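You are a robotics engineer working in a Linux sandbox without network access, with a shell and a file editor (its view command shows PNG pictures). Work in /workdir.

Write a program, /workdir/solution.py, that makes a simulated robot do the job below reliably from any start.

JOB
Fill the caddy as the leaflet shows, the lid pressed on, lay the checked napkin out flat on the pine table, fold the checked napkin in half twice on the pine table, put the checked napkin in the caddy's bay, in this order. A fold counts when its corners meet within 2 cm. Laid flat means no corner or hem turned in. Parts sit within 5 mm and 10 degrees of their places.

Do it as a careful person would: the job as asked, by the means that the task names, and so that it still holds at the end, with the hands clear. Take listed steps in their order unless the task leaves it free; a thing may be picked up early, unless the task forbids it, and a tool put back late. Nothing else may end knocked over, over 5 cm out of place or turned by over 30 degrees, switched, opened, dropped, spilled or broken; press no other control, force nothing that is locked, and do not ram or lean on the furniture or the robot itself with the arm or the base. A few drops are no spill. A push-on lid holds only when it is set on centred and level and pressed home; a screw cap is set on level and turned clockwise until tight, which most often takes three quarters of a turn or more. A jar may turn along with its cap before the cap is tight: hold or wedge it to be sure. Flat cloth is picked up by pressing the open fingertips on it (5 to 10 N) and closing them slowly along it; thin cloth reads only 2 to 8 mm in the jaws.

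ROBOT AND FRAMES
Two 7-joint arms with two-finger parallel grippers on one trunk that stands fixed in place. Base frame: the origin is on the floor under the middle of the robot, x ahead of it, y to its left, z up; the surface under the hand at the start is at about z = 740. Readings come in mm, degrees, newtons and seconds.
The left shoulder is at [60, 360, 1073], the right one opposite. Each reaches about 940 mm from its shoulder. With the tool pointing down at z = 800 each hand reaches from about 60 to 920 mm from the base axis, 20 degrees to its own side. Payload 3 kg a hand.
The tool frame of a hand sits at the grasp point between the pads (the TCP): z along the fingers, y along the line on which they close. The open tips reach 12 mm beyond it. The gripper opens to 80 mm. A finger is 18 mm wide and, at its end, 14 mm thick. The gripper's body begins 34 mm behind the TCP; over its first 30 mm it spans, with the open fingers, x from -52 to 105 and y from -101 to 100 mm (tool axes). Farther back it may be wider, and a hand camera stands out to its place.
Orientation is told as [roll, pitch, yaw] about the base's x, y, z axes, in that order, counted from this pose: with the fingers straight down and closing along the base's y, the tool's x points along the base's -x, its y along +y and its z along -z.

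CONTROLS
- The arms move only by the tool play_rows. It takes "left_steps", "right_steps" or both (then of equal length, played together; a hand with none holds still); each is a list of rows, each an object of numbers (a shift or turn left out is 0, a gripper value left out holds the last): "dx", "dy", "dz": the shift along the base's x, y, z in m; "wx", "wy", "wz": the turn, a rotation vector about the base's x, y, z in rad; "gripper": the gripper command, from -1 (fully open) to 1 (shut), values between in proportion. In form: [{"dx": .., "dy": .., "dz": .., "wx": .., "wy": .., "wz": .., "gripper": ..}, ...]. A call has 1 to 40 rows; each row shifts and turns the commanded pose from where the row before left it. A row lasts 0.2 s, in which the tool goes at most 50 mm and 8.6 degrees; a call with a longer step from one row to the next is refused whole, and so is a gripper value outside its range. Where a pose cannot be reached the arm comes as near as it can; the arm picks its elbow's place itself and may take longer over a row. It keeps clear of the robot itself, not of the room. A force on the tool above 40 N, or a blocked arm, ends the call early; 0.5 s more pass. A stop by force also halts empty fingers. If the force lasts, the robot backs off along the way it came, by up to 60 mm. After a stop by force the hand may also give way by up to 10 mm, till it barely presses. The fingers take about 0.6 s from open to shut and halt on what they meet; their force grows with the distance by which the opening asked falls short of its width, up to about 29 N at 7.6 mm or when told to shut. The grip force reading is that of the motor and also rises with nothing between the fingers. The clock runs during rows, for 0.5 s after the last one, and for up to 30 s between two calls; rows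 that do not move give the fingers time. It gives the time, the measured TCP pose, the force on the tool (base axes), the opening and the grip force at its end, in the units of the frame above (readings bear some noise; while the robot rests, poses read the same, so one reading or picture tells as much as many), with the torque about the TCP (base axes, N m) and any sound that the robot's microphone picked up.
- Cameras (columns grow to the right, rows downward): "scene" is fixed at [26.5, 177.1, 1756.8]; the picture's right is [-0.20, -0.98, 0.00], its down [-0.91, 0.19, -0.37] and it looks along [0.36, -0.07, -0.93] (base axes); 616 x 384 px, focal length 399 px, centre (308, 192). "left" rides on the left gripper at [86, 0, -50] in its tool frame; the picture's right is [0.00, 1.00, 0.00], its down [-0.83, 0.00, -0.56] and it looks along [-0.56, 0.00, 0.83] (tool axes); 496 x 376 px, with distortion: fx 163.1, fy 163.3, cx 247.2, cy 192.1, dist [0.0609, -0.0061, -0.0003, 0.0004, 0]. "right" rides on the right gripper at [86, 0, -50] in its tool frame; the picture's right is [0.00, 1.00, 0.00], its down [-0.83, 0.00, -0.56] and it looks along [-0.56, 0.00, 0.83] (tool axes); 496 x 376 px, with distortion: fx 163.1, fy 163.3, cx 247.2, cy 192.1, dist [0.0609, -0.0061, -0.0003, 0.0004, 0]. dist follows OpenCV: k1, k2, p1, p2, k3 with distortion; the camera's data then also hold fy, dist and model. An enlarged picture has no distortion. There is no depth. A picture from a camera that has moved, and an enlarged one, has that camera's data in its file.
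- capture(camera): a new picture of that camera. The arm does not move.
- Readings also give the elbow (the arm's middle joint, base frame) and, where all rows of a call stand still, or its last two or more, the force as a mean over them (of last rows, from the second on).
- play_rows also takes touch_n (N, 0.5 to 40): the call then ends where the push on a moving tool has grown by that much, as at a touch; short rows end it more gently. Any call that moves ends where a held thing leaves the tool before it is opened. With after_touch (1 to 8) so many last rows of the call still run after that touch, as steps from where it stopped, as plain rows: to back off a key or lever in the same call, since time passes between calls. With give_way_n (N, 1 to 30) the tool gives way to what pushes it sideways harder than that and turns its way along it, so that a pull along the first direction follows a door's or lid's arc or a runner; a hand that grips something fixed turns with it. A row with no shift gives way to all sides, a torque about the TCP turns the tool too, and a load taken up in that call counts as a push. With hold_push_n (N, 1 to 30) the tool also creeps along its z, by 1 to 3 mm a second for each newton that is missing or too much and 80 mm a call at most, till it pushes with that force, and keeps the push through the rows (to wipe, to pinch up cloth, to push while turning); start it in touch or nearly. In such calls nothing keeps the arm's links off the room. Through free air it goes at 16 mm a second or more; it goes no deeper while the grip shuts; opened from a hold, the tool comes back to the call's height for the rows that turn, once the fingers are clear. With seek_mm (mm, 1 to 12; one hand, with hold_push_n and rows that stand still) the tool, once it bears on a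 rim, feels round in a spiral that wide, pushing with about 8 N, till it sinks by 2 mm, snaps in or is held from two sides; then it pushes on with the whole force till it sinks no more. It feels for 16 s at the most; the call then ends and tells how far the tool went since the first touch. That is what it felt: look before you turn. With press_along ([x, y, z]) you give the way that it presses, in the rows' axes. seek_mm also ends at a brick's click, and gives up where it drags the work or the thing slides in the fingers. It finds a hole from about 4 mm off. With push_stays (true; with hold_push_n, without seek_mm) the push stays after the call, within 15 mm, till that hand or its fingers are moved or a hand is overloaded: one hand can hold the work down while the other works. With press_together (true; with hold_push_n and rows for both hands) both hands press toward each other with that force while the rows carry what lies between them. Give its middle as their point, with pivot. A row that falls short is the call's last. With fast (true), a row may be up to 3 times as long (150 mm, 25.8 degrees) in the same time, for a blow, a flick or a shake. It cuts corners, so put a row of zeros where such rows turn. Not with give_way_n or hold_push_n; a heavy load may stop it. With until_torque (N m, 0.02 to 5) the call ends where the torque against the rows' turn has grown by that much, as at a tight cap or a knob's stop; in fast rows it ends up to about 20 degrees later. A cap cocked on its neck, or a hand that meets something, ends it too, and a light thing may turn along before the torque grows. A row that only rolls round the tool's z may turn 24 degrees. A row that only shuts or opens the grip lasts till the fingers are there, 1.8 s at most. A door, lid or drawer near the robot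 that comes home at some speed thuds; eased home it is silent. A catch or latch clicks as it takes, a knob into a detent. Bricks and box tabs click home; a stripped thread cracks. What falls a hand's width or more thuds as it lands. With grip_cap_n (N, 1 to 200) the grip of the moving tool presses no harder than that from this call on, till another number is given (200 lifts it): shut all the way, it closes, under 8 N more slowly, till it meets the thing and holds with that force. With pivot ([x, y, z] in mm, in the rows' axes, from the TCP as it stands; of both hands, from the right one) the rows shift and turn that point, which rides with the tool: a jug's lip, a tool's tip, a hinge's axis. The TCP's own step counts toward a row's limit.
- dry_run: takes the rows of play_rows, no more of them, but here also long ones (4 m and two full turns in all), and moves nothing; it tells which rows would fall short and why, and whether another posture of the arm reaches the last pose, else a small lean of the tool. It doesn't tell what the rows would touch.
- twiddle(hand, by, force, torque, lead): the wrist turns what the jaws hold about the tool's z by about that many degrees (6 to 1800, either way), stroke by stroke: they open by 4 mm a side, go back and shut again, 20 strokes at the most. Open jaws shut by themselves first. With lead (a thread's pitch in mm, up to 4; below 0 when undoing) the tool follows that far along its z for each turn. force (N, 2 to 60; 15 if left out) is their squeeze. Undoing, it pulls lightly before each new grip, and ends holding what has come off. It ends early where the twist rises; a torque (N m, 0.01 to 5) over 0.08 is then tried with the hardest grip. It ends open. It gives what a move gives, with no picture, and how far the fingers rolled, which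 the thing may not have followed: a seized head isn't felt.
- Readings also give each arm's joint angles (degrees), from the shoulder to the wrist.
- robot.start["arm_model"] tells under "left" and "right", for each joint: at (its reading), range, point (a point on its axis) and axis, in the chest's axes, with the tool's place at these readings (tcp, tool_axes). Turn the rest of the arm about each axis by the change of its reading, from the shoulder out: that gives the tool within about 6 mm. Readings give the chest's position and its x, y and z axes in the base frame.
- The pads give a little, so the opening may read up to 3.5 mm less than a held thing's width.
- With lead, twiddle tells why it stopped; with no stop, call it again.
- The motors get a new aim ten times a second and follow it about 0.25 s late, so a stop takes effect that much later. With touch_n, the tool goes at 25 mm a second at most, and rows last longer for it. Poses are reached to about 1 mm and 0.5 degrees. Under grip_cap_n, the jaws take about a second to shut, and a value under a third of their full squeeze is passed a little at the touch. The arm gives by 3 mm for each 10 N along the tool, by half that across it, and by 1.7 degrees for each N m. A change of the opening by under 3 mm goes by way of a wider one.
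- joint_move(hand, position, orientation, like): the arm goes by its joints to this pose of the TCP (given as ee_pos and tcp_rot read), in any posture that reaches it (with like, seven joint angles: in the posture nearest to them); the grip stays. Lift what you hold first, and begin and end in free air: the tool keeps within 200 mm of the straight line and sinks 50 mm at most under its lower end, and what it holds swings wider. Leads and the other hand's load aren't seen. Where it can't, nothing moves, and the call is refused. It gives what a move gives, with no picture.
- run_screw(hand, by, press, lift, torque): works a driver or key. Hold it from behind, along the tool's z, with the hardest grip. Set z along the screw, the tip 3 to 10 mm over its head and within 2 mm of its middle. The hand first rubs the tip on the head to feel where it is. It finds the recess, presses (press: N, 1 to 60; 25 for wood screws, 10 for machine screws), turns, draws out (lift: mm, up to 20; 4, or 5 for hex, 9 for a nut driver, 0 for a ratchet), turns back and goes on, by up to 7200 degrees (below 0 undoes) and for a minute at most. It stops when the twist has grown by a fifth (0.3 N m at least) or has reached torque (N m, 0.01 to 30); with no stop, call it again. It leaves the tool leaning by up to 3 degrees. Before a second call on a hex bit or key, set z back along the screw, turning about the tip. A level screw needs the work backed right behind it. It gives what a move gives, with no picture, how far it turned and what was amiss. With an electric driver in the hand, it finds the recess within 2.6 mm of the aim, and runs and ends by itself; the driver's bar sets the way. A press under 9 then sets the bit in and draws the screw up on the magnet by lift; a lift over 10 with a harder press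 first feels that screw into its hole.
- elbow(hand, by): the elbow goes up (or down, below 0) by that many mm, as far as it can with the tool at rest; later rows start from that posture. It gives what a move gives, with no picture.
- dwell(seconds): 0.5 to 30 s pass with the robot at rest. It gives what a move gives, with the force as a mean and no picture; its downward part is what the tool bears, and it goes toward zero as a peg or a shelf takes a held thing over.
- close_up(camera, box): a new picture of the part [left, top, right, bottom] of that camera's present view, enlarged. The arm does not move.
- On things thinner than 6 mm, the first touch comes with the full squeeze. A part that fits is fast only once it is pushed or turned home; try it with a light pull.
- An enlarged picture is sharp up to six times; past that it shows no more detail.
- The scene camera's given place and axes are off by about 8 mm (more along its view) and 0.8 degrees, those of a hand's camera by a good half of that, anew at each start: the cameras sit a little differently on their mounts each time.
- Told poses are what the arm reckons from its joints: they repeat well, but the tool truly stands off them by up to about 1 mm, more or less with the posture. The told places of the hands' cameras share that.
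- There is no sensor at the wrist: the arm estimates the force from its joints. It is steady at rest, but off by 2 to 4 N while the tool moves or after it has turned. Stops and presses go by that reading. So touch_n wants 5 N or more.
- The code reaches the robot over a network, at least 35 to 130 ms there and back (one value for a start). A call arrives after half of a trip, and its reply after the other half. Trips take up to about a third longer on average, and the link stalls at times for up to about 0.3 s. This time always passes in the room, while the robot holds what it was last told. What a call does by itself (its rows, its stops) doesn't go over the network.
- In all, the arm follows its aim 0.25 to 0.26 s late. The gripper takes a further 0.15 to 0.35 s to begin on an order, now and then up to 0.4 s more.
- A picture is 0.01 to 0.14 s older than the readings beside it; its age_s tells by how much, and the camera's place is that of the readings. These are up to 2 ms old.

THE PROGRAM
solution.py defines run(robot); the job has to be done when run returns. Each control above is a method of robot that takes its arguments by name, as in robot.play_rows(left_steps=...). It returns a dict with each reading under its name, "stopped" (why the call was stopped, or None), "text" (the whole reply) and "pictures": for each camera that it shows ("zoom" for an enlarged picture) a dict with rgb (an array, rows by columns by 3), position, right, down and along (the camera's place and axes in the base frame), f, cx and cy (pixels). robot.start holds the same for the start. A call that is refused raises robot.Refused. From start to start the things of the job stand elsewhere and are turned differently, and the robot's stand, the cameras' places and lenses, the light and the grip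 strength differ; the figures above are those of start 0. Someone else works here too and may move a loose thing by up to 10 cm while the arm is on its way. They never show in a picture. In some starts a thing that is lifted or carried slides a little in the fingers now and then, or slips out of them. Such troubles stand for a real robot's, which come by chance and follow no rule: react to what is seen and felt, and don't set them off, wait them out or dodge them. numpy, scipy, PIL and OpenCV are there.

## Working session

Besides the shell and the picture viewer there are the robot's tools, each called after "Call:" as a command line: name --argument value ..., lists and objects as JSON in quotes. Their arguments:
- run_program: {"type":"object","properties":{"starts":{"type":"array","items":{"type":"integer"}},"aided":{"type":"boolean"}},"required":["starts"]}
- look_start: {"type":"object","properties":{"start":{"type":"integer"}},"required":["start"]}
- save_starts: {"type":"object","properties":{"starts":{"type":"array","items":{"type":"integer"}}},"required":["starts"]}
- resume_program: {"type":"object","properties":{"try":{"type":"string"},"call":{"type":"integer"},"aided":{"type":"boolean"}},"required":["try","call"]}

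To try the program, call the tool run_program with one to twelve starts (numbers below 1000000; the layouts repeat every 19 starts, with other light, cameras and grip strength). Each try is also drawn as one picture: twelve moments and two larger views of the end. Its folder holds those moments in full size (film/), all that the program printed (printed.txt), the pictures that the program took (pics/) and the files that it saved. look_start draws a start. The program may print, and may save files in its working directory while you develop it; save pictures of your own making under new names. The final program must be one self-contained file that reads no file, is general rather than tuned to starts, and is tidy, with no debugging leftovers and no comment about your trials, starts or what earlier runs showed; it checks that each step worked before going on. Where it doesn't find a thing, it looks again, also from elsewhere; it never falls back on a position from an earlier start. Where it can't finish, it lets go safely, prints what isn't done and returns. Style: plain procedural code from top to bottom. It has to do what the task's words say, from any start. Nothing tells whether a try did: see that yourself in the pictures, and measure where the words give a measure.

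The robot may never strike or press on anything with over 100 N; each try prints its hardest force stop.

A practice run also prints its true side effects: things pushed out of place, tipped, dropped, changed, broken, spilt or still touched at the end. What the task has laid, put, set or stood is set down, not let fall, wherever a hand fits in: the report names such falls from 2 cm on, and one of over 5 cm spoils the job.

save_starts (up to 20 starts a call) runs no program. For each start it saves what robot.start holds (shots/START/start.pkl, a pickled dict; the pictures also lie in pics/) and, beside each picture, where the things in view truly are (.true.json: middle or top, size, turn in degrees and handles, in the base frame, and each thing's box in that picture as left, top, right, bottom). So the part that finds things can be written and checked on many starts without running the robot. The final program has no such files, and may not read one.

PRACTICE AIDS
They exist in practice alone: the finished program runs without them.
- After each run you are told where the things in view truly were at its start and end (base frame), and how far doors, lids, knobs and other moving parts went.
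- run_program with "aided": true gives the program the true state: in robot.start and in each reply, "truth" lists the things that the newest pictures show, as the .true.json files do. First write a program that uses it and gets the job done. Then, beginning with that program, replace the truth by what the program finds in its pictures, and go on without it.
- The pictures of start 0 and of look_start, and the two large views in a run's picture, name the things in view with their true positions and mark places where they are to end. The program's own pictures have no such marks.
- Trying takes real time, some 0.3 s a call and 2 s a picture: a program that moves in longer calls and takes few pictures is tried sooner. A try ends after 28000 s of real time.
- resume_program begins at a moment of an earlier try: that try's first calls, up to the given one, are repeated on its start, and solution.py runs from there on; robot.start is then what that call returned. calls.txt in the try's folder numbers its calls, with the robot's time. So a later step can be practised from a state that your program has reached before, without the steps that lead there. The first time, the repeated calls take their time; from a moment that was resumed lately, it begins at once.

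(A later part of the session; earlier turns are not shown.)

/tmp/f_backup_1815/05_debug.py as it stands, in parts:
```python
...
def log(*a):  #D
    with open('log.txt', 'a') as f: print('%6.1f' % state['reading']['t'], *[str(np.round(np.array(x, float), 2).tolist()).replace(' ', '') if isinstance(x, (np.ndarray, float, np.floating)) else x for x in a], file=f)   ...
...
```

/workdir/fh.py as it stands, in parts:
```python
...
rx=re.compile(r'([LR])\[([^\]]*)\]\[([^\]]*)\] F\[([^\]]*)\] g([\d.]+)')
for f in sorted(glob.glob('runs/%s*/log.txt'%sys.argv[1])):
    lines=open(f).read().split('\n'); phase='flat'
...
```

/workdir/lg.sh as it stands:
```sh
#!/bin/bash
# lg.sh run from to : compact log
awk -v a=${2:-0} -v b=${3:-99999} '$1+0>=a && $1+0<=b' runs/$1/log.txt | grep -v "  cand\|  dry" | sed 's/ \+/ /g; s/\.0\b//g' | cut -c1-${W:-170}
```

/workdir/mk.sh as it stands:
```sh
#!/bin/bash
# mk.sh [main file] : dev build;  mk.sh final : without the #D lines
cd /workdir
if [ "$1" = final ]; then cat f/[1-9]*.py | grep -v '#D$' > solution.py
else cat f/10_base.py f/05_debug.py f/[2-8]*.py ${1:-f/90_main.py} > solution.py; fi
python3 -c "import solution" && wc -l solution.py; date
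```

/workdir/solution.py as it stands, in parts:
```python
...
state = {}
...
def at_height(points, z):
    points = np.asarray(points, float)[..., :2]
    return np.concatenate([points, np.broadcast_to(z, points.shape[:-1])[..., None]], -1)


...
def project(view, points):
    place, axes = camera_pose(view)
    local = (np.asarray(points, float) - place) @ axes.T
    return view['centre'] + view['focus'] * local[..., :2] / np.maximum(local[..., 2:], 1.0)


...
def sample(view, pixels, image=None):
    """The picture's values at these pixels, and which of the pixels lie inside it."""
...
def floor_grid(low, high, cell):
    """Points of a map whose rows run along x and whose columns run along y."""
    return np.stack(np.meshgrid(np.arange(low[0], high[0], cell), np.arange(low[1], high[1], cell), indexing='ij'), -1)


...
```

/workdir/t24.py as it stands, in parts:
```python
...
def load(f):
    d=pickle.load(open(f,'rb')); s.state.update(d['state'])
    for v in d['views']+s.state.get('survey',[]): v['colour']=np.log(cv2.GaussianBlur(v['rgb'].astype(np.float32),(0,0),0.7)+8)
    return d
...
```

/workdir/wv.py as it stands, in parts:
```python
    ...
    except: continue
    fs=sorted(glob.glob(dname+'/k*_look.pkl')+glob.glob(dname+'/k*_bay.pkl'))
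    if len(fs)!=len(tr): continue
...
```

```bash
cd /workdir; cat > fo.py <<'E'
import sys,glob,re,numpy as np
# per hand: carried corner minus the corner under it (x along, y left), fold 1; fold 2: corners relative to the bottom far ones
for d in sorted(sum((glob.glob('runs/'+a+'*') for a in sys.argv[1:]),[])):
    L=open(d+'/log.txt').read().split('\n'); pin=''; st=None
    for i,l in enumerate(L):
        if ' pinch ' in l: pin=' '.join(l.split()[2:])
        m=re.search(r'TRUE (\w+) (\[\[.*\]\])',l)
        if not m: continue
        c=np.array(eval(m.group(2)),float); tag=m.group(1)
        if tag=='drawn':
            o=np.argsort(c[:,0]); near=sorted(o[:2],key=lambda k:-c[k,1]); far=sorted(o[2:],key=lambda k:-c[k,1])
            two=abs(c[near[0],1]-c[near[1],1])<100; st=True
            print('\n'+d[5:].replace('_start','/'),'F2' if two else 'F1',pin,'y0=%d'%c[:,1].min(),end=' ')
            if two:
                near=sorted(o[:2],key=lambda k:-c[k,2]); far=sorted(o[2:],key=lambda k:c[k,2])
        if st and tag in('landed','look'):
            f=lambda v:str(v.astype(int).tolist()).replace(' ','')
            if two: print(tag[:2],'N',*[f(c[k]-c[far].mean(0)) for k in near],'F',f((c[far[1]]-c[far[0]])[:2]),end=' | ')
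            else: print(tag[:2],'L',f(c[near[0]]-c[far[0]]),'R',f(c[near[1]]-c[far[1]]),end=' | ')
            if tag=='look': st=None
E
python3 fo.py 048 062 065 | sort -k2,2 -s
```

```text
048/76 F1 1.6 1.9 y0=180 la L [-18,-10,44] R [-24,5,34] | lo L [-30,-12,27] R [-30,2,12] | 
048/78 F1 1.7 1.7 y0=89 la L [-10,12,22] R [-15,5,36] | lo L [-1,8,-1] R [-1,3,5] | 
048/81 F1 1.6 1.6 y0=93 la L [-18,5,35] R [-20,5,19] | lo L [1,4,1] R [1,1,3] | 
048/83 F1 2.4 2.4 y0=173 la L [-20,-6,20] R [-23,5,39] | lo L [3,-4,11] R [13,2,5] | 
048/83 F1 1.6 10.0 y0=163 la L [-24,-13,25] R [-26,-4,31] | lo L [-13,-14,9] R [-8,-6,-1] | 
048/85 F1 1.8 1.8 y0=20 la L [-20,1,37] R [-23,12,22] | lo L [0,2,4] R [-7,10,11] | 
048/86 F1 1.5 1.7 y0=-6 la L [-17,3,30] R [-20,0,24] | lo L [-1,2,1] R [-2,0,1] | 
048/87 F1 1.6 1.7 y0=80 la L [-18,8,29] R [-21,2,21] | lo L [-7,9,-1] R [-11,0,6] | 
048/89 F1 2.1 1.8 y0=192 la L [-18,2,35] R [-19,10,30] | lo L [-2,1,0] R [-1,7,5] | 
048/94 F1 1.9 1.9 y0=61 la L [-22,-11,36] R [-25,0,37] | lo L [-12,-8,4] R [-12,0,3] | 
062/101 F1 1.7 1.7 y0=71 la L [-17,8,26] R [-20,2,32] | lo L [-6,6,5] R [7,1,9] | 
065/115 F1 1.6 2.0 edge 344 y0=160 la L [-25,-12,24] R [-19,5,39] | lo L [-29,-9,4] R [-30,4,29] | 
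065/120 F1 1.2 1.6 edge 342 y0=148 la L [-37,-11,24] R [-21,-1,25] | lo L [3,-8,3] R [-3,-1,4] | 
065/123 F1 1.8 1.6 edge 336 y0=149 la L [-14,-9,37] R [-25,4,9] | lo L [2,-8,1] R [-12,-2,1] | 
065/129 F1 1.5 1.7 edge 357 y0=174 la L [-18,-5,30] R [-25,9,28] | lo L [-30,-4,7] R [-27,9,25] | 
065/130 F1 1.8 1.6 edge 344 y0=138 la L [-31,-22,15] R [-8,-1,19] | lo L [-11,-19,7] R [-8,-6,0] | 
065/132 F1 2.0 1.8 edge 325 y0=175 la L [-25,-9,21] R [-22,5,29] | lo L [-31,-1,3] R [21,11,0] | 
065/134 F1 1.7 1.7 edge 347 y0=174 la L [-17,-6,13] R [-21,16,31] | lo L [-7,-3,-3] R [-3,8,1] | 
065/139 F1 1.6 1.9 edge 345 y0=136 la L [-10,-19,41] R [-25,8,21] | lo L [8,-11,0] R [-17,4,9] | 
048/78 F2 2.3 7.6 y0=128 la N [-26,6,31] [-27,-1,20] F [-8,-2] | lo N [7,4,4] [-7,0,6] F [-8,-2] | 
048/81 F2 3.1 2.3 y0=133 la N [-29,9,36] [-31,3,29] F [4,-1] | lo N [9,2,2] [2,-4,5] F [3,-1] | 
048/83 F2 2.4 2.0 y0=180 la N [-31,-12,26] [-177,118,-8] F [-5,-4] | lo N [60,17,8] [-114,139,5] F [-1,-4] | 
048/83 F2 2.4 2.8 y0=172 la N [-21,8,40] [-21,2,37] F [-18,10] | lo N [10,1,2] [0,-3,8] F [-17,11] | 
048/85 F2 9.6 2.1 y0=34 la N [-27,17,38] [-28,3,35] F [2,-2] | lo N [0,6,1] [-11,-1,11] F [2,-2] | 
048/86 F2 2.7 2.3 y0=20 la N [-23,10,43] [-27,5,33] F [1,0] | lo N [0,3,3] [-12,-5,3] F [0,0] | 
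048/87 F2 2.6 2.2 y0=76 la N [-26,12,32] [-27,3,29] F [10,6] | lo N [0,7,0] [-8,-3,3] F [9,6] | 
048/89 F2 2.1 8.5 y0=221 la N [-37,3,28] [-31,0,26] F [1,2] | lo N [7,0,9] [4,-4,11] F [2,3] | 
048/94 F2 2.6 8.9 y0=63 la N [-35,-2,35] [-135,74,13] F [-7,14] | lo N [14,4,10] [-125,76,8] F [-6,14] | 
062/101 F2 4.0 2.6 y0=71 la N [-20,-9,42] [-31,0,20] F [6,5] | lo N [0,-12,0] [-5,-3,15] F [7,5] | 
065/120 F2 8.2 2.3 flat 303 y0=132 la N [-17,17,47] [-22,-2,31] F [-18,-17] | lo N [15,-7,0] [-11,-13,4] F [-18,-18] | 
065/123 F2 2.3 7.1 flat 301 y0=151 la N [-27,12,42] [-122,81,19] F [-8,-2] | lo N [12,12,7] [-109,86,16] F [-7,-2] | 
065/130 F2 8.6 2.5 flat 300 y0=153 la N [-24,2,27] [-26,4,22] F [-20,9] | lo N [0,-3,3] [12,14,8] F [-22,7] | 
065/134 F2 2.5 6.5 flat 298 y0=176 la N [-33,6,33] [-35,10,15] F [3,-7] | lo N [7,13,7] [1,15,8] F [2,-7] | 
065/139 F2 7.4 2.2 flat 299 y0=153 la N [-25,20,37] [-26,3,33] F [12,9] | lo N [11,11,1] [-9,-7,5] F [11,9] | 
```

```bash
cd /workdir; cat looks.py t24.py pk.py ev.py; ls runs/065_start123 | head -40; ls runs/048_start87 | head -60
```

```text
import sys; sys.path.insert(0,'/workdir')
from t17 import *
# looks.py cols size half run[:slice]...   maps of the kept looks
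cols,S,half=map(int,sys.argv[1:4]); ims=[]
for a in sys.argv[4:]:
  pre,_,sl=a.partition('@')
  for run in runs(pre):
    fs=sorted(kept(run,'look')+kept(run,'bay'),key=lambda f:int(os.path.basename(f)[1:].split('_')[0]))
    for i,f in list(enumerate(fs))[eval('np.s_[%s]'%(sl or ':'))]:
        d=restore(f,state); v=d['views'][0]; bay='bay' in f
        cl=cmap(v,d['middle'],half,raised=15*bay,in_bay=bay)
        if cl is None: im=cv2.resize(v['rgb'],(S,S))
        else: im=show(cl,[] if bay else [c for c in outline_corners(cl) if c['score']>.5],S=S)
        cv2.putText(im,'%d/%d'%(num(run),i),(3,18),0,.6,(255,255,0),2); ims.append(im)
grid_save(ims,cols)
import pickle,glob,sys,time,numpy as np,cv2
import solution as s
s.log=lambda *a:None
def load(f):
    d=pickle.load(open(f,'rb')); s.state.update(d['state'])
    for v in d['views']+s.state.get('survey',[]): v['colour']=np.log(cv2.GaussianBlur(v['rgb'].astype(np.float32),(0,0),0.7)+8)
    return d
if __name__=='__main__':
  for f in ['062_start105/k06_insp','062_start105/k13_insp','062_start105/k10_insp','048_start86/k06_insp']:
    d=load('runs/%s.pkl'%f); name=d['name']; views=d['views']; middle=s.middle_of(name,d['base'],d['axis'])
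    print(f,name, s.state['truth'].get('salt shaker',{}).get('centre'))
    for b,a,sc in s.part_candidates(views,name,s.floor_grid(middle[:2]-48,middle[:2]+49,4.0)):
        print('  ',s.middle_of(name,b,a).round(1),a.round(2),round(sc,2))
  for f in ['062_start105/k07_fin','062_start105/k14_fin']:
    d=load('runs/%s.pkl'%f); print(s.part_scores(d['views'][-1:],d['name'],d['base'][None],d['axis'][None],2.5), s.fit_pose(d['views'],d['name'],d['base'],d['axis'],1.5,2.0,0.6))
  d=load('runs/062_start107/k31_re.pkl') if 0 else None
  f=sorted(glob.glob('runs/062_start107/k*_survey.pkl'))[2]; d=load(f); s.state['survey']=d['views']
  s.state['loose']=s.spot_parts(d['views'],['pepper','chili','pot','lid'],s.state['caddy'][:2],[s.seat('salt')]); print(s.state['loose'])
  print(s.hands_for('pepper'))
  for n in ('pot','chili'):
    s.state['loose'].pop(n); sp=s.free_spots(); print(n,np.round(sp)); s.state['loose'][n]=(sp[0],s.UP); print(s.hands_for('pepper'))
# pk.py run tag... : left-camera peek pictures in order
import sys,glob,json,os
from PIL import Image
def peeks(run):
    out=[]
    for f in sorted(glob.glob('runs/%s/pics/*_zoom.json'%run),key=lambda f:int(os.path.basename(f).split('_')[0])):
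        d=json.load(open(f))
        if 200<d['f']<230 and abs(d['cx']-247)<6 and abs(d['cy']-174)<12: out.append(f[:-4]+'png')
    return out
if __name__=='__main__':
    rows=[]
    for a in sys.argv[1:]:
        run,_,sl=a.partition('@'); rows.append(eval('peeks(run)[%s]'%(sl or ':')))
    n=max(map(len,rows)); w=min(496,1600//n); h=w*376//496
    W=Image.new('RGB',(w*n,h*len(rows)))
    for i,r in enumerate(rows):
        for j,f in enumerate(r): W.paste(Image.open(f).crop((110,90,400,310)).resize((w,h)),(w*j,h*i))
    W.save('v/a.png'); print([len(r) for r in rows])
import sys,glob,re
# one line of events per run
for d in sorted(glob.glob('runs/'+sys.argv[1]+'*')):
    out=[]
    for l in open(d+'/log.txt'):
        w=l.split()
        if len(w)<2: continue
        if w[1] in('FILLED','FLAT','DONE','GIVEUP'): out.append('%s@%d'%(w[1],float(w[0])))
        elif w[1]=='FOLDED': out.append('F'+w[2])
        elif w[1]=='pairs': out.append('|'+(w[2].split(':')[0] if len(w)>2 else '-'))
        elif w[1]=='pinch': out.append('p'+'/'.join('%.0f'%float(x) for x in w[2:-2])+w[-2][0]+w[-1])
        elif w[1]=='drag': out.append('drag'+w[2][0].upper())
        elif w[1]=='half': out.append('h%d%s'%(float(w[2]),'' if w[3]=='True' else 'LOST'))
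        elif w[1]=='scores': out.append('sc')
        elif w[1]=='not': out.append('?')
        elif w[1]=='TRUE' and w[2]=='look': out.append('<%d>'%(100*float(w[-2])))
    print(d[5:],' '.join(out)); print()
calls.txt
film
film.png
k01_cal.pkl
k02_cal.pkl
k03_look.pkl
k04_look.pkl
k05_look.pkl
k06_look.pkl
k07_look.pkl
k08_look.pkl
k09_hems.pkl
k10_hems.pkl
k11_hems.pkl
k12_hems.pkl
k13_look.pkl
k14_look.pkl
k15_hems.pkl
k16_hems.pkl
k17_hems.pkl
k18_hems.pkl
k19_look.pkl
log.txt
pics
printed.txt
solution.py
calls.txt
film
film.png
k01_cal.pkl
k02_cal.pkl
k03_survey.pkl
k04_insp.pkl
k05_fin.pkl
k06_re.pkl
k07_held.pkl
k08_insp.pkl
k09_fin.pkl
k10_re.pkl
k11_held.pkl
k12_insp.pkl
k13_fin.pkl
k14_re.pkl
k15_held.pkl
k16_insp.pkl
k17_fin.pkl
k18_re.pkl
k19_held.pkl
k20_insp.pkl
k21_fin.pkl
k22_re.pkl
k23_look.pkl
k24_look.pkl
k25_look.pkl
k26_look.pkl
k27_look.pkl
k28_look.pkl
k29_look.pkl
k30_look.pkl
k31_hems.pkl
k32_hems.pkl
k33_hems.pkl
k34_hems.pkl
k35_look.pkl
k36_look.pkl
k37_hems.pkl
k38_hems.pkl
k39_hems.pkl
k40_hems.pkl
k41_look.pkl
k42_re.pkl
k43_look.pkl
k44_bay.pkl
log.txt
pics
printed.txt
solution.py
```

```bash
cd /workdir; cat f/30_cam.py; cat x14.py
```

```text
# ---------------------------------------------------------------- pictures

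def as_view(picture, hand):
    """A picture as logarithms of its colours, with the camera's told place."""
    colour = np.log(cv2.GaussianBlur(picture['rgb'].astype(np.float32), (0, 0), 0.7) + 8)
    return {'hand': hand, 'colour': colour, 'focus': picture['f'], 'centre': np.array([picture['cx'], picture['cy']]),
            'told': (np.array(picture['position'], float),
                     np.array([picture['right'], picture['down'], picture['along']], float)),
            'rgb': picture['rgb'],  #D
            }


def camera_pose(view, mount=None):
    """The camera's place and axes, corrected by how it sits on its mount (a shift and a turn)."""
    mount = state['mount'][view['hand']] if mount is None else mount
    place, axes = view['told']
    return place + mount[:3] @ axes, Rotation.from_rotvec(mount[3:], degrees=True).as_matrix() @ axes


def project(view, points):
    place, axes = camera_pose(view)
    local = (np.asarray(points, float) - place) @ axes.T
    return view['centre'] + view['focus'] * local[..., :2] / np.maximum(local[..., 2:], 1.0)


def rays(view, pixels, mount=None):
    place, axes = camera_pose(view, mount)
    return place, at_height((pixels - view['centre']) / view['focus'], 1.0) @ axes


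def on_plane(view, pixels, z, mount=None):
    place, way = rays(view, pixels, mount)
    return place + way * ((z - place[2]) / way[..., 2])[..., None]


def sample(view, pixels, image=None):
    """The picture's values at these pixels, and which of the pixels lie inside it."""
    image = view['colour'] if image is None else image
    grid = (pixels - 0.5).astype(np.float32).reshape(pixels.shape[0], -1, 2)
    values = cv2.remap(image, grid, None, cv2.INTER_LINEAR, borderMode=cv2.BORDER_REPLICATE)
    inside = (pixels > 1).all(-1) & (pixels[..., 0] < image.shape[1] - 1) & (pixels[..., 1] < image.shape[0] - 1)
    return values.reshape(pixels.shape[:-1] + image.shape[2:]), inside


def floor_grid(low, high, cell):
    """Points of a map whose rows run along x and whose columns run along y."""
    return np.stack(np.meshgrid(np.arange(low[0], high[0], cell), np.arange(low[1], high[1], cell), indexing='ij'), -1)


def tints(colour):
    """How much redder than green, and how much greener than blue."""
    return colour[..., 0] - colour[..., 1], colour[..., 1] - colour[..., 2]


def ramp(value, low, high):
    """0 at low, 1 at high, and in proportion between them."""
    return np.clip((value - low) / (high - low), 0, 1)


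def likeness(colour, hand):
    """How grey, red, yellow and butter-pale a colour is, each from 0 to 1, judged against the table's wood."""
    glare = ramp(colour[..., :2].min(-1), 5.49, 5.54) * ramp(colour[..., 1] - state['wood'][hand][1], 0.08, 0.16)
    colour = colour - state['wood'][hand]
    red, yellow = tints(colour)
    like = {'grey': ramp(yellow, -0.12, -0.2) * ramp(red, 0.1, 0.0), 'red': ramp(red, 0.25, 0.5),
            'yellow': ramp(yellow - 1.3 * red, 0.1, 0.2) * ramp(yellow, -0.3, -0.2)}
    washed_out = ramp(red, -0.05, -0.12) * ramp(colour[..., 1], -0.15, 0.05)
    return like | {'pale': np.maximum(like['yellow'], washed_out) * ramp(yellow, 0.5, 0.3), 'glare': glare}


def find_edges(view, points, normals, reach, weights=(1.0, 0.0, 0.0)):
    """Pixels of the clearest colour step within reach of each point, along its normal, and the steps' heights."""
    offsets = np.arange(-reach - 1.5, reach + 1.6, 0.25)
    pixels = project(view, points[:, None] + normals[:, None] * offsets[:, None])
    colour, inside = sample(view, pixels)
    channels = np.stack([np.exp(colour).mean(-1) / np.exp(colour).mean((1, 2))[:, None], *tints(colour)], -1)
    step = np.linalg.norm((channels[:, 8:] - channels[:, :-8]) * weights, axis=-1)
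    best = np.argmax(step * (1 - 0.5 * (offsets[4:-4] / (reach + 1)) ** 2), 1)
    index = np.arange(len(points))
    sound = inside.all(1) & (best > 0) & (best < step.shape[1] - 1)
    return pixels[index, best + 4], step[index, best] * sound


def wide_view(hand):
    """All that the hand's camera sees clear of the fingers."""
    return as_view(call('close_up', camera=hand, box=[80, 0, 416, 240])['pictures']['zoom'], hand)


def close_view(hand, point, radius):
    """An enlarged picture of a ball round the point."""
    focus, centre = state['lens'][hand]
    turned = orientation(hand)
    right, down, along = (turned @ np.array([[0, 1, 0], [-0.83, 0, -0.56], [-0.56, 0, 0.83]]).T).T
    way = point - position(hand) - turned @ CAMERA_ON_TOOL
    depth = max(way @ along, 30.0)
    size = np.array([248.0, 188.0])
    half = size * np.clip(1.15 * focus * radius * np.linalg.norm(way) / depth ** 2 / 188, 0.17, 0.72)
    middle = np.clip(centre + focus * np.array([way @ right, way @ down]) / depth,
                     half, 2 * size - half)
    box = [int(value) for value in (*(middle - half), *(middle + half))]
    return as_view(call('close_up', camera=hand, box=box)['pictures']['zoom'], hand)


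def viewpoint(hand, point, yaw, distance, slant):
    """A pose, in reach if there is one, from which the camera sees the point slanting so far from straight down."""
    poses = []
    for swing in (0, 15, -15, 30, -30):
        eye = point + distance * (np.cos(np.radians(slant)) * UP - np.sin(np.radians(slant)) * at_height(toward(yaw + swing), 0))
        for pitch in np.array([0, 10, -10, 20]) + 25 - slant:
            turned = tool(yaw + swing, pitch)
            place = eye - turned @ CAMERA_ON_TOOL
            poses.append((reach_strain(hand, place, turned) + 0.01 * len(poses), place, turned))
    return min(poses, key=lambda pose: pose[0])[1:]


def truth_corner():
    call('close_up', camera='left', box=[60, 60, 436, 345])
    c = np.array(state['truth']['checked napkin']['own_corners']); return c[np.argmax(c[:, 1] - c[:, 0])][:2]
VAR = {0: (0, 0, 0), 1: (15, 0, 0), 2: (-15, 0, 0), 3: (25, 0, 0), 4: (0, 6, 0), 5: (15, 6, 0), 6: (25, 6, 0), 7: (15, 3, 0), 8: (0, 0, -200),
       9: (15, 6, -200), 10: (0, 3, 0), 11: (-15, 6, 0)}
def stops():
    return int(str(state['reading'].get('stops so far', '0,')).split(',')[0])
def trial(k, point, yaw, creep, tag):
    lean, force, elbow = VAR[k]
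    turned = tool(yaw, lean)
    if creep: turned = turn(at_height(toward(yaw + 180), 0), -2) @ turned
    grips = {'left': (point - 12 * turned[:2, 2], turned)}
    hover(grips)
    if elbow: try_call('elbow', hand='left', by=elbow)
    gap = 34 if creep else 42
    step = at_height(1.9 * toward(yaw + 90) * creep, 0)
    t0, n0 = state['reading']['t'], stops()
    if not force:
        pinch(grips, gap, {'left': step[:2]})
    else:
        persist([{'left': (at_height(grips['left'][0], TABLE + h), turned, gap)} for h in (45, 24, 24, 24)], step=20)
        go([{'left': (at_height(grips['left'][0], PRESS_HEIGHT + 5 + abs(lean) / 10),)}] + [{'left': ()}] * 2, step=3)
        call('play_rows', left_steps=[row()] * 6, hold_push_n=force)
        for _ in range(3):
            gap = opening('left')
            widths = [*np.linspace(gap, 0, int(gap / 4 + 0.5) + 1)[1:], 0]
            if not call('play_rows', left_steps=[row(step, gap=w) for w in widths], hold_push_n=force)['stopped']: break
        set_gap(['left'], 0)
        move('left', at_height(position('left'), PRESS_HEIGHT + 20), step=10)
    log('RESULT', k, tag, 'gap', opening('left'), 'time', state['reading']['t'] - t0, 'stops', stops() - n0)
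    if tag != 'bare': move('left', at_height(position('left'), PRESS_HEIGHT + 6), step=10)
    release(['left'], 30)
def experiment(robot):
    begin(robot); state['truth'] = {t['name']: t for t in robot.start['truth']}
    k = variant()
    travel('left', np.array([450, 400, 950.]), tool(-30), 80)
    tip = truth_corner()
    trial(k, np.array([300., 570]), -50, 1, 'bare')
    trial(k, tip + 14 * toward(-55), -55, 0, 'corner')
    trial(k, np.array([300., 555]), -40, 1, 'bare')
    trial(k, tip + 55 * toward(-55), -90, 1, 'cloth')
    trial(k, np.array([290., 585]), -20, 0, 'bare')
    trial(k, tip + 62 * toward(-80), -60, 1, 'cloth')
    trial(k, np.array([310., 575]), -55, 1, 'bare')
```

```bash
cd /workdir; cat > t26.py <<'E'
import pickle,glob,sys,os,numpy as np,cv2
import solution as s
from t24 import load
def looks(*pre):
    for run in sorted(sum((glob.glob('runs/%s*'%p) for p in pre),[])):
        for f in sorted(glob.glob(run+'/k*_look.pkl')+glob.glob(run+'/k*_bay.pkl'),key=lambda f:int(os.path.basename(f)[1:].split('_')[0])):
            yield f
def truth(): return np.array(s.state['truth']['checked napkin']['own_corners'],float)
def kind(c):
    D=np.linalg.norm(c[:,None,:2]-c[:,:2],axis=-1); d=np.sort(D[np.triu_indices(4,1)])
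    return 'packet' if d[2]<70 and d[5]<200 else 'strip' if d[1]<45 and d[2]>270 else None
def crop(v,p,half,z,k=3):
    g=s.floor_grid(p[:2]-half,p[:2]+half,1/k)[::-1,::-1]
    im=s.sample(v,s.project(v,s.at_height(g,z)),v['rgb'])[0].copy()
    return im,lambda q:(int((p[1]+half-q[1])*k),int((p[0]+half-q[0])*k))
if __name__=='__main__':
    ims=[]; seen=set()
    for f in looks(*sys.argv[2:]):
        d=load(f); c=truth(); k=kind(c); run=f.split('/')[1]
        if k!=sys.argv[1] or (run,seen.__contains__(run)) and run in seen: continue
        seen.add(run); v=d['views'][0]
        groups=[c[c[:,1]>c[:,1].mean()],c[c[:,1]<c[:,1].mean()]] if k=='strip' else [c[np.argsort(-c[:,0])[:3]]]
        for g in groups:
            im,px=crop(v,g.mean(0)-(15,0,0),45,745 if k=='strip' else 750,2.2 if k=='strip' else 3)
            for q in c: cv2.circle(im,px(q),2,(0,0,255),-1); cv2.putText(im,'%d'%(q[2]-740),(px(q)[0]+3,px(q)[1]-3),0,.4,(0,0,255),1)
            cv2.putText(im,run[:3]+'/'+run[9:],(2,12),0,.45,(0,90,0),1); ims.append(im)
    n=8 if sys.argv[1]=='strip' else 5; H=min(i.shape[0] for i in ims); ims=[i[:H,:H] for i in ims]
    ims+=[0*ims[0]]*(-len(ims)%n)
    cv2.imwrite('v/a.png',np.vstack([np.hstack(ims[i:i+n]) for i in range(0,len(ims),n)])[...,::-1])
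E
./mk.sh; python3 t26.py strip 048 062 065
```

```text
1857 solution.py
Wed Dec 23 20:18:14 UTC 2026
```

View /workdir/v/a.png

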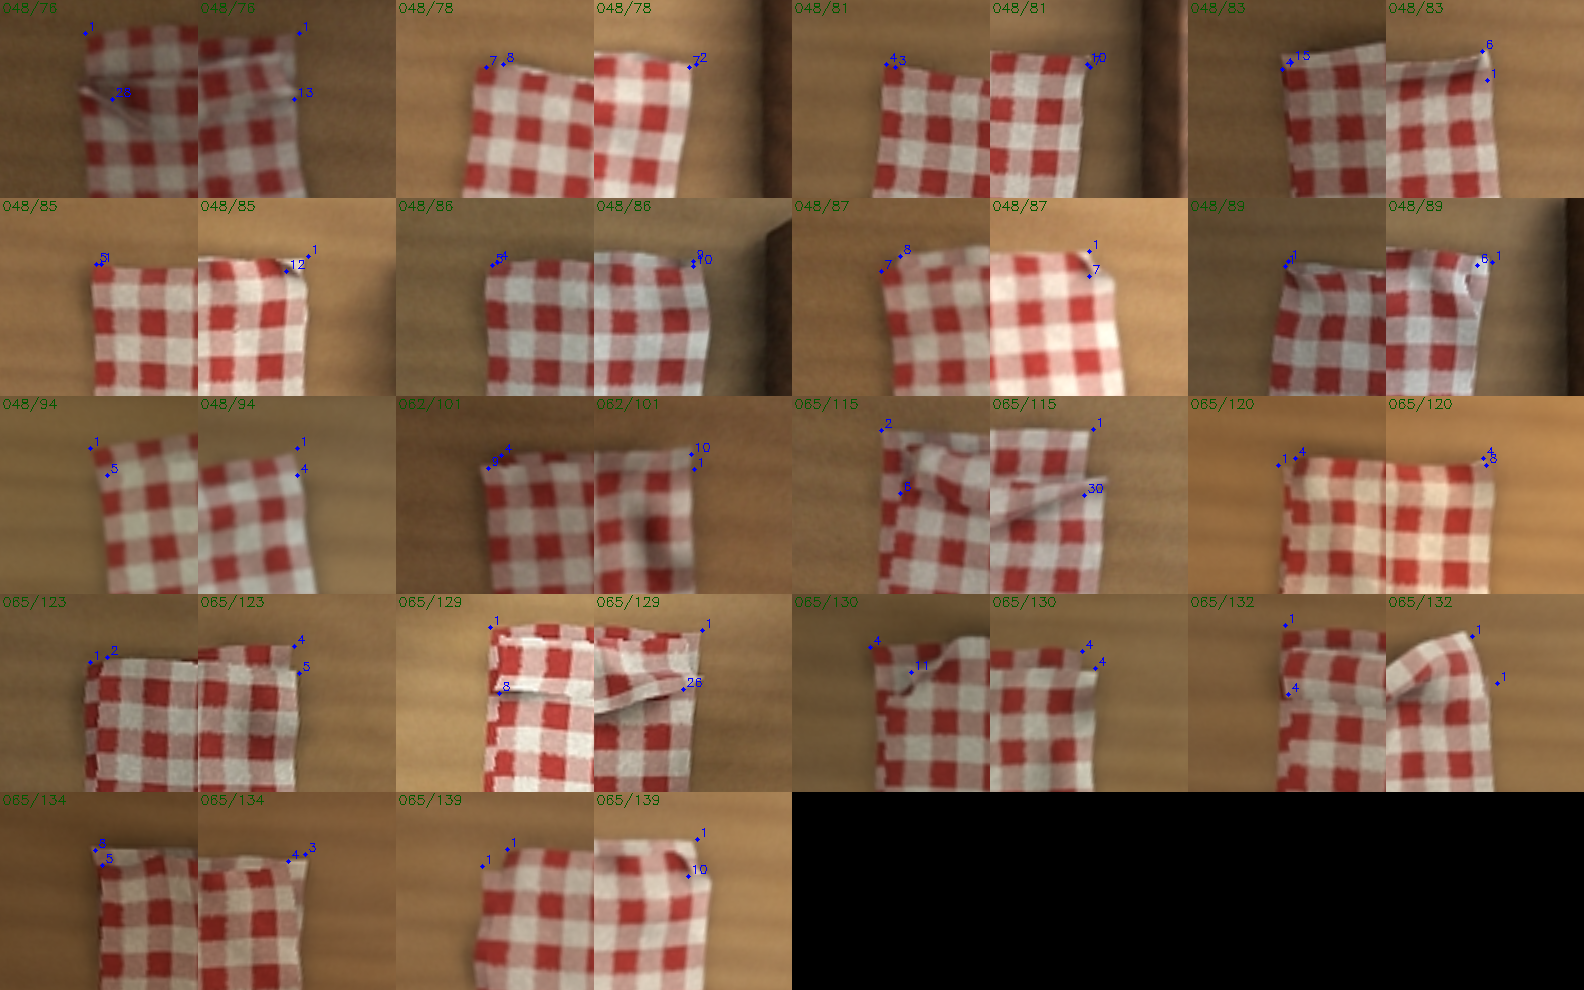

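```bash
cd /workdir; python3 t26.py packet 048 062 065; grep -E "TRUE|hems|pinch" runs/065_start120/log.txt | tail -14 | cut -c1-150;  grep -E "TRUE|hems|pinch" runs/065_start134/log.txt | tail -18 | head -13| cut -c1-150
```

```text
 176.2 TRUE pressed [[647,462,741],[634,148,742],[636,148,741],[644,470,741]] 0.5 754.0
 185.4 TRUE look [[647,462,744],[633,148,748],[636,149,744],[644,470,741]] 0.5 754.0
 205.2 TRUE look [[672,167,744],[355,144,748],[356,141,744],[680,171,741]] 0.5 754.0
 214.3 hems left [341.69,301.13] [-0.16,2.78]
 214.3 hems right [352.87,142.77] [1.52,-1.55]
 224.8 pinch 8.2 2.3 flat 303
 226.6 TRUE drawn [[596,132,742],[324,165,780],[319,145,765],[614,149,741]] 0.47 780.0
 231.0 hems left [606.97,296.06] [-6.16,25.61]
 231.0 hems right [615.01,135.74] [-1.53,-24.68]
 231.0 TRUE aimed [[596,132,742],[542,179,828],[537,159,813],[614,149,741]] 0.27 828.0
 232.9 TRUE landed [[596,132,742],[588,158,789],[583,138,773],[614,149,741]] 0.25 789.0
 236.4 TRUE stroked [[596,132,741],[621,134,741],[596,128,746],[614,149,741]] 0.27 760.0
 238.8 TRUE pressed [[597,132,740],[621,133,741],[596,128,744],[615,149,741]] 0.27 760.0
 247.7 TRUE look [[597,131,741],[621,133,741],[595,127,745],[615,149,741]] 0.27 760.0
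 159.6 TRUE pressed [[638,497,743],[645,183,741],[648,175,740],[647,500,745]] 0.51 753.0
 169.2 TRUE look [[639,497,745],[645,183,744],[648,175,743],[646,500,748]] 0.51 753.0
 190.0 TRUE look [[680,215,745],[365,177,743],[358,170,742],[684,209,747]] 0.5 754.0
 199.3 hems left [342.32,328.87] [0.23,2.6]
 199.3 hems right [360.2,168.57] [3.08,0.29]
 210.9 pinch 2.5 6.5 flat 298
 212.8 TRUE drawn [[612,194,745],[324,176,768],[317,176,751],[615,187,747]] 0.47 769.0
 218.1 hems left [605.37,349.65] [-3.98,10.31]
 218.1 hems right [614.91,190.2] [5.08,-8.79]
 218.1 TRUE aimed [[611,193,744],[541,199,818],[535,202,801],[614,186,746]] 0.27 821.0
 220.1 TRUE landed [[611,193,744],[579,196,778],[577,200,760],[614,186,746]] 0.25 783.0
 223.3 TRUE stroked [[612,192,742],[619,202,751],[614,206,749],[614,185,742]] 0.26 759.0
 225.7 TRUE pressed [[612,192,741],[622,202,742],[615,207,744],[614,185,740]] 0.26 759.0
```

View /workdir/v/a.png

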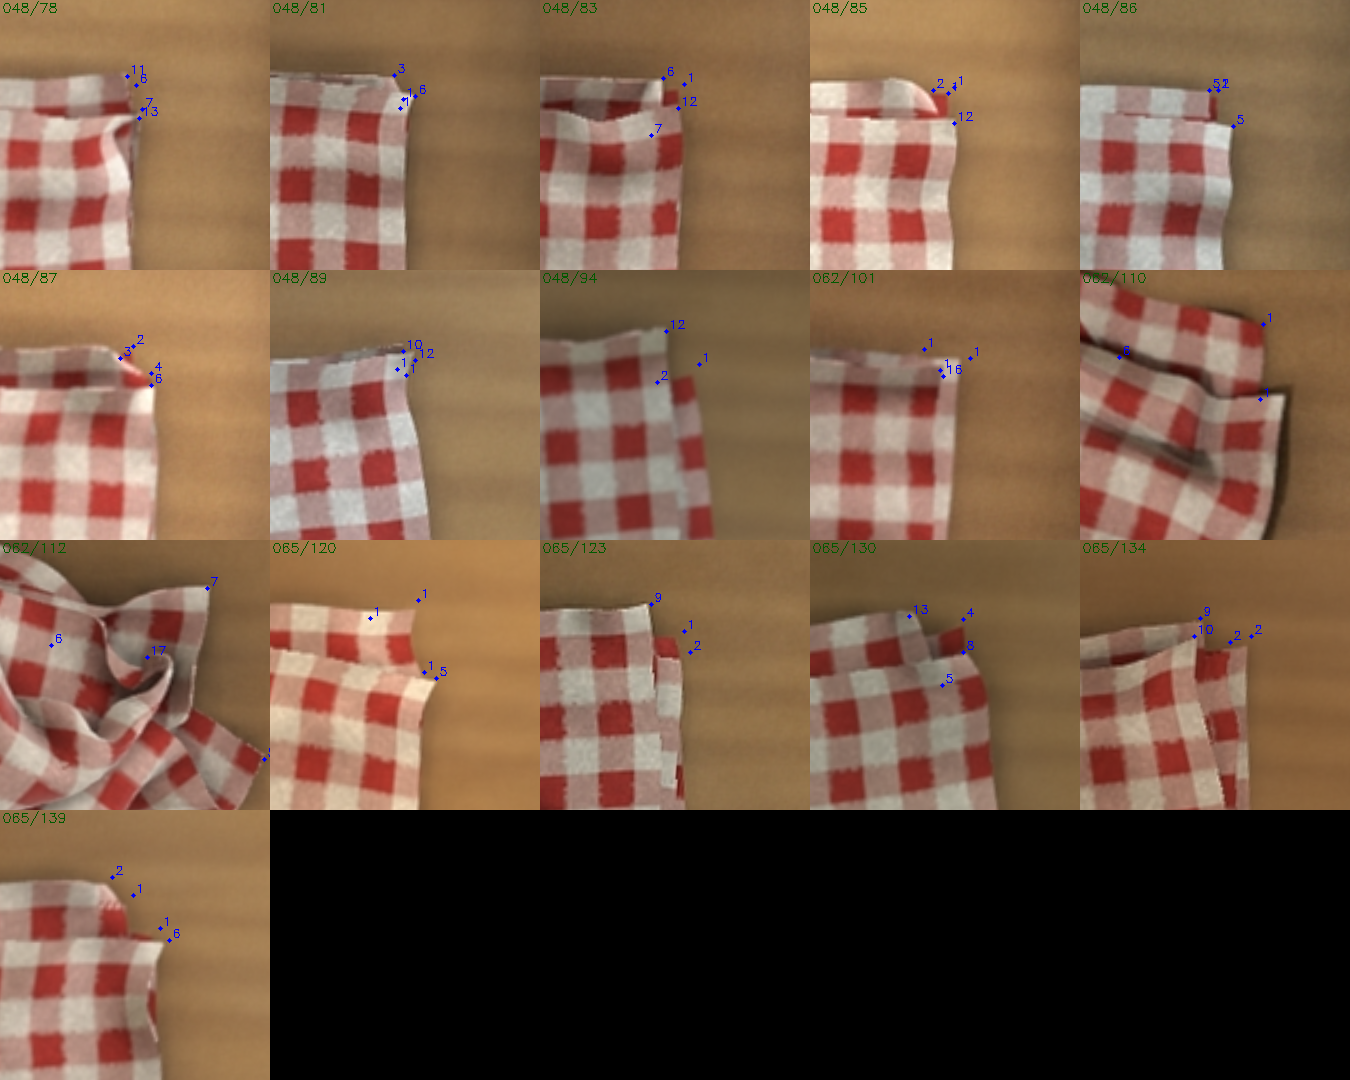

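```bash
cd /workdir; for r in 048_start83 048_start94 065_start123 048_start89 048_start78; do echo $r; grep -E "TRUE|hems|pinch" runs/$r/log.txt | grep -B5 -A5 -E "TRUE drawn" | awk '/drawn/{n++} {a[NR]=$0; if(/drawn/&&n==2)k=NR} END{for(i=k-4;i<=k+4;i++)print a[i]}' | grep -v "hems left"| cut -c1-110; done; python3 - <<'E'
import sys; sys.argv=['x']
import glob,os,pickle,numpy as np,cv2
import solution as s
from t24 import load
from t26 import crop,truth
ims=[]
for r in ['048_start83','048_start94','065_start123','048_start89','048_start78','048_start81','048_start86','048_start87']:
    fs=sorted(glob.glob('runs/%s/k*_hems.pkl'%r),key=lambda f:int(os.path.basename(f)[1:].split('_')[0]))
    fs=[f for f in fs if (load(f),np.sort(np.linalg.norm(truth()[:,None,:2]-truth()[:,:2],axis=-1).ravel())[4]<40)[1]]
    d=load(fs[0 if 0 else 0])
    for f in fs:
        d=load(f)
        if d['views'][0]['hand']=='right' and d['ways'][0][0]>0: break
    c=truth(); im,px=crop(d['views'][0],np.r_[d['tip']+15,0],45,744,3)
    for q in c: cv2.circle(im,px(q),2,(0,0,255),-1); cv2.putText(im,'%d'%(q[2]-740),(px(q)[0]+3,px(q)[1]-3),0,.4,(0,0,255),1)
    cv2.putText(im,r,(2,12),0,.45,(0,90,0),1); ims.append(im[:268,:268])
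cv2.imwrite('v/a.png',np.vstack([np.hstack(ims[:4]),np.hstack(ims[4:])])[...,::-1])
E
```

```text
048_start83
 441.7 TRUE look [[679,184,744],[354,190,741],[354,177,746],[674,182,755]] 0.49 755.0
 451.6 hems right [352.15,188.83] [1.11,11.82]
 476.9 pinch 2.4 2.0
 478.8 TRUE drawn [[617,207,744],[294,201,741],[318,180,766],[612,205,755]] 0.48 771.0
 483.3 hems right [616.12,203.15] [-0.24,26.44]
 483.3 TRUE aimed [[617,207,744],[419,321,741],[538,180,816],[612,204,755]] 0.28 821.0
 485.4 TRUE landed [[617,207,745],[437,323,741],[583,193,776],[612,203,754]] 0.26 782.0
048_start94
 784.3 TRUE look [[655,61,741],[328,52,741],[328,64,744],[649,74,745]] 0.52 754.0
 794.8 hems right [326.58,51.69] [1.32,-2.24]
 831.8 pinch 2.6 8.9
 833.6 TRUE drawn [[591,97,741],[287,64,720],[291,63,767],[584,110,745]] 0.47 773.0
 837.5 hems right [585.76,90.51] [3.12,32.68]
 837.5 TRUE aimed [[591,97,741],[421,166,753],[509,67,817],[584,110,745]] 0.28 824.0
 839.4 TRUE landed [[591,97,741],[452,178,756],[552,102,778],[584,111,744]] 0.24 783.0
065_start123
 262.6 TRUE look [[667,146,741],[659,145,742],[340,155,745],[342,143,745]] 0.51 754.0
 273.4 hems right [340.87,142.12] [1.05,-1.88]
 283.8 pinch 2.3 7.1 flat 301
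 285.6 TRUE drawn [[610,166,741],[602,165,742],[309,157,775],[296,151,752]] 0.48 775.0
 289.8 hems right [610.42,160.92] [-7.12,16.79]
 289.8 TRUE aimed [[610,166,741],[603,164,742],[528,158,825],[458,243,765]] 0.27 825.0
 291.6 TRUE landed [[611,165,741],[603,163,742],[580,176,784],[485,245,761]] 0.25 785.0
048_start89
 639.5 TRUE look [[673,233,741],[672,231,741],[349,221,741],[356,225,744]] 0.5 750.0
 650.9 hems right [351.44,219.4] [-2.37,1.46]
 681.4 pinch 2.1 8.5
 683.2 TRUE drawn [[612,245,741],[611,243,741],[313,221,758],[314,224,761]] 0.47 783.0
 687.6 hems right [612.58,241.7] [-1.36,11.29]
 687.6 TRUE aimed [[612,245,741],[611,243,741],[532,232,809],[531,236,810]] 0.26 831.0
 689.3 TRUE landed [[612,245,741],[611,243,741],[580,244,767],[574,247,769]] 0.25 791.0
048_start78
 707.8 TRUE look [[693,128,747],[368,132,746],[365,130,741],[685,126,748]] 0.51 751.0
 716.6 hems right [366.97,128.08] [2.08,2.23]
 740.9 pinch 2.3 7.6
 743.5 TRUE drawn [[630,131,747],[333,135,770],[331,128,760],[622,130,748]] 0.47 778.0
 748.1 hems right [632.88,129.92] [-0.87,2.63]
 748.1 TRUE aimed [[630,132,748],[551,135,821],[550,128,810],[622,130,748]] 0.27 827.0
 750.0 TRUE landed [[630,132,747],[600,137,779],[599,130,768],[622,130,748]] 0.25 786.0
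```

View /workdir/v/a.png

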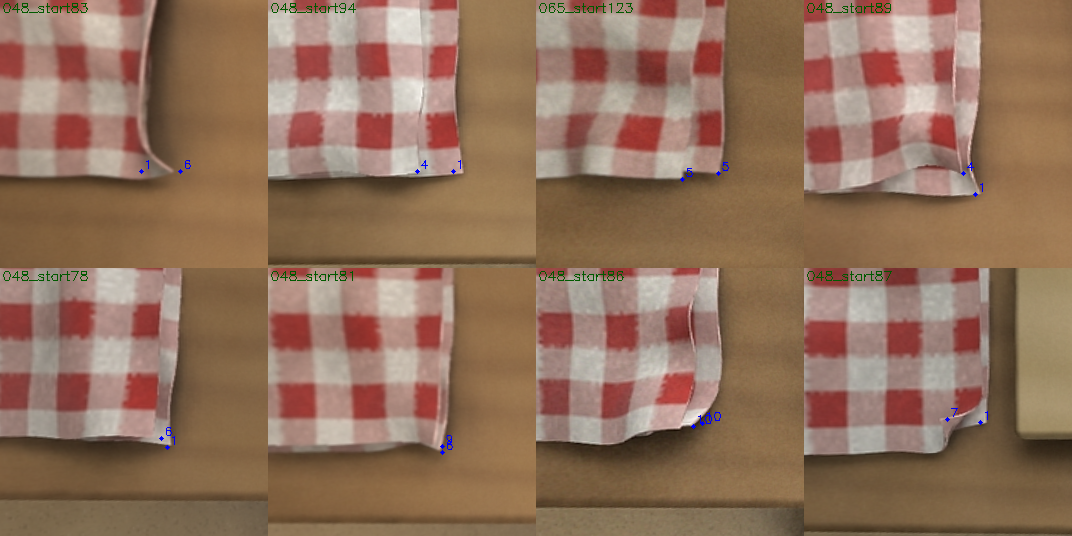

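```bash
cd /workdir; python3 ev.py 065; W=200 ./lg.sh 065_start117 25 75 | head -60
```

```text
065_start115 FILLED@25 <33> |80n p2/2f396 h143 <93> sc |114f dragR <91> sc |123f p2/2f635 h151 <98> sc FLAT@129 p2/2e344 <48> F1 GIVEUP@177

065_start117 FILLED@24 <35> |19n <35> |16n <35> |16n <35> |16n <35> |16n <35> |16n p2e334 <39> |36n dragR <44> |55f p3/2f495 h140 <78> |75f p2/2f600 h139 <86> sc |75f p3/2f602 h145 <84> |91f dragR GIVEUP@345

065_start120 FILLED@27 <32> |22n p2/2f408 h131 <85> |107f p2/2f625 h149 <98> sc <98> sc FLAT@133 p1/2e342 <50> F1 <50> p8/2f303 <27> F2 GIVEUP@247

065_start123 FILLED@25 <35> |54n p2/2e338 h156 <94> sc |120f dragR <93> sc |120f p2/0f644 <93> sc |98f p2/2f643 h144 <98> sc <98> sc FLAT@187 p2/2e336 <51> F1 <51> p2/7f301 <25> F2 GIVEUP@306

065_start124 FILLED@25 <33> |34n p2/2f408 h131 <90> sc |120f p0/0f631 <90> sc |119f p2/2f631 h147 <97> |103f dragR <90> sc |116f p2/2f605 h150 <93> sc |119f p6/2f650 h135LOST <32> |- p3e378 <43> |50f p1/2f562 h123 GIVEUP@336

065_start129 FILLED@23 <34> |76n p2/2e342 h146 <94> sc <97> sc FLAT@121 p2/2e357 <45> F1 GIVEUP@170

065_start130 FILLED@27 <32> |55n p2/2f412 h144 <91> sc |111f p2/0f632 <93> sc <99> sc FLAT@141 p2/2e344 <51> F1 <51> p9/2f300 <26> F2 <26> p3f463 GIVEUP@319

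065_start132 FILLED@26 <35> |44n p2/2e369 h147 <95> sc <97> sc FLAT@114 p2/2e325 <47> F1 GIVEUP@164

065_start134 FILLED@27 <33> |81n p2/2f395 h152 <90> sc |78f p2/1f631 h135LOST <97> sc FLAT@118 p2/2e347 <51> F1 <50> p2/6f298 <26> F2 <26> p2f453 GIVEUP@287

065_start136 FILLED@29 ? <35> |16n <35> |16n <35> |16n <35> |16n <35> |16n <35> |16n p2e334 <43> |45f dragR <44> |56f p2/0f488 <43> |54f p2/2f483 h156 <69> |74f p0/2f564 <71> |70f p2/2f558 h137 GIVEUP@343

065_start139 FILLED@26 <32> |22n p2/2f407 h132 <78> |63f p2/2f601 h155 <95> sc |93f dragR <92> sc |110f p2/2f617 h150 <98> sc FLAT@192 p2/2e345 <51> F1 <51> p7/2f299 <26> F2 GIVEUP@308

065_start149 FILLED@25 <32> |58n p2/2f412 h145 <93> sc |107f dragR <90> sc |108f p2/2f640 h156LOST <30> |- p2e384 <37> |14n dragR <36> |27n p2/2f413 h152 <31> |96f p2/2f472 h154 <95> sc <94> sc |81n p2/2f661 h155 <93> sc GIVEUP@344

 29.1 #17 L[549.6,266.6,1037.7][0.1,15.2,-0.2] F[-0.7,-0.3,1.4] g80 j31,2,-21 
 29.1 TRUE look [[460,203,741],[522,127,752],[435,25,743],[324,224,741]] 0.35 793
 29.1 corners 451,271>-70:90/11 433,20>91:80/00 521,120>171:78/01 300,235>-43:49/10 531,208>177:46/11
 29.1 pairs 19n:451,271-309,109 6n:310,231-292,22
 34.3 #25 L[465.9,252.8,820.7][2.2,-0.1,-115.1] F[1.1,-0.1,-0.2] g80 j37,11,-19 
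 35.1 #26 L[450.1,255.6,817.1][2.2,0,-115.1] F[1.4,-0.3,0.3] g80 j37,9,-18 
 38.9 #27 R[321.2,87.5,867.7][-2.3,0.3,45.8] F[0.6,-0.9,0] g80 j17,19,41 {'right hand out of reach, approached as far as the arm can': 'row 16 (row 16: the arm would meet the other arm; short by 28 mm
 39.9 #28 R[322.2,87.3,906.3][-2.2,0.1,45.7] F[0.5,0.7,-0.1] g80 j14,14,45 {'right hand out of reach, approached as far as the arm can': 'row 2 (row 2: the arm would meet the other arm; short by 23 mm
 39.9 joint move right [318.74,115.4,820]
 39.9 refused joint_move it found no way there; nothing moved
 41.6 #29 L[450.1,255.9,816.9][2.1,0,-115.1] F[1.1,1.4,-0.2] g24 j37,10,-18 R[322.1,87.4,906.2][-2.2,0.1,45.8] F[0.4,0.7,0.1] g24.3 j14,14,45 
 42.6 #30 L[450.1,255.9,849.8][2.1,0,-115] F[0.1,-0.5,-1.5] g24 j39,2,-23 R[321.7,87.1,926.2][-2.2,0.1,45.7] F[1,-0.1,0.2] g24.3 j13,11,46 
 46.4 #31 R[400,-539.6,1051.4][0.2,0,-10] F[-0.6,0.1,0.2] g80 j-26,-27,-1 
 49.9 #32 L[437.9,150.1,1039.4][0,15,0] F[-0.7,-0.4,1.3] g80 j37,-10,-10 
 49.9 TRUE look [[460,203,741],[522,127,752],[435,25,743],[324,224,741]] 0.35 793
 49.9 corners 454,269>-64:82/11 527,123>171:73/01 437,19>90:61/00 307,235>-45:53/10 536,209>175:39/11
 49.9 pairs 16n:454,269-314,86 6n:306,164-437,19 6n:314,231-319,40
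 55 #40 L[465.4,252.1,819.6][1.9,-0.2,-109.9] F[1.8,0.6,0.4] g80 j38,11,-20 
 55.9 #41 L[453.9,254.8,818.2][2,-0.1,-109.8] F[1.4,-0.2,-0.4] g80 j38,10,-20 
 59.7 #42 R[328.5,86.2,866.4][-2,0,47.9] F[1.7,-0.4,0] g80 j17,20,40 {'right hand out of reach, approached as far as the arm can': 'row 16 (row 16: the arm would meet the other arm; short by 25 mm and
 60.7 #43 R[328.7,85.6,906.1][-1.9,-0.2,47.8] F[1.2,0.1,-1.1] g80 j14,14,44 {'right hand out of reach, approached as far as the arm can': 'row 2 (row 2: the arm would meet the other arm; short by 22 m
 60.7 joint move right [325.52,109.77,820]
 60.7 refused joint_move it found no way there; nothing moved
 62.6 #44 L[454,254.7,818.2][1.9,-0.1,-109.8] F[1.6,1.5,-0.5] g24.3 j38,10,-20 R[328.9,85.6,906.1][-1.9,-0.2,47.8] F[1.3,0.1,-0.8] g23.7 j14,14,44 
 63.6 #45 L[453.7,254.7,849.4][1.8,-0.1,-109.8] F[1,0.5,-1.5] g24.3 j41,3,-25 R[328.6,85.9,926][-1.9,-0.2,47.8] F[0.5,0.7,-0.9] g23.7 j12,11,46 
 67.2 #46 R[400.2,-539.9,1051.2][0.3,0,-9.8] F[-1.6,0.9,-0.2] g80 j-28,-27,0 
 70.6 #47 L[445.3,153.8,1038.7][-0.1,15,0.2] F[-0.7,-0.3,0.8] g80 j39,-9,-13 
 70.6 TRUE look [[460,203,741],[522,127,752],[435,25,743],[324,224,741]] 0.35 793
 70.6 corners 454,269>-64:83/11 527,123>172:73/01 437,19>89:66/00 307,235>-45:54/10 536,209>175:41/11
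 70.6 pairs 16n:454,269-314,90 8n:306,165-437,19 6n:314,231-318,40
```

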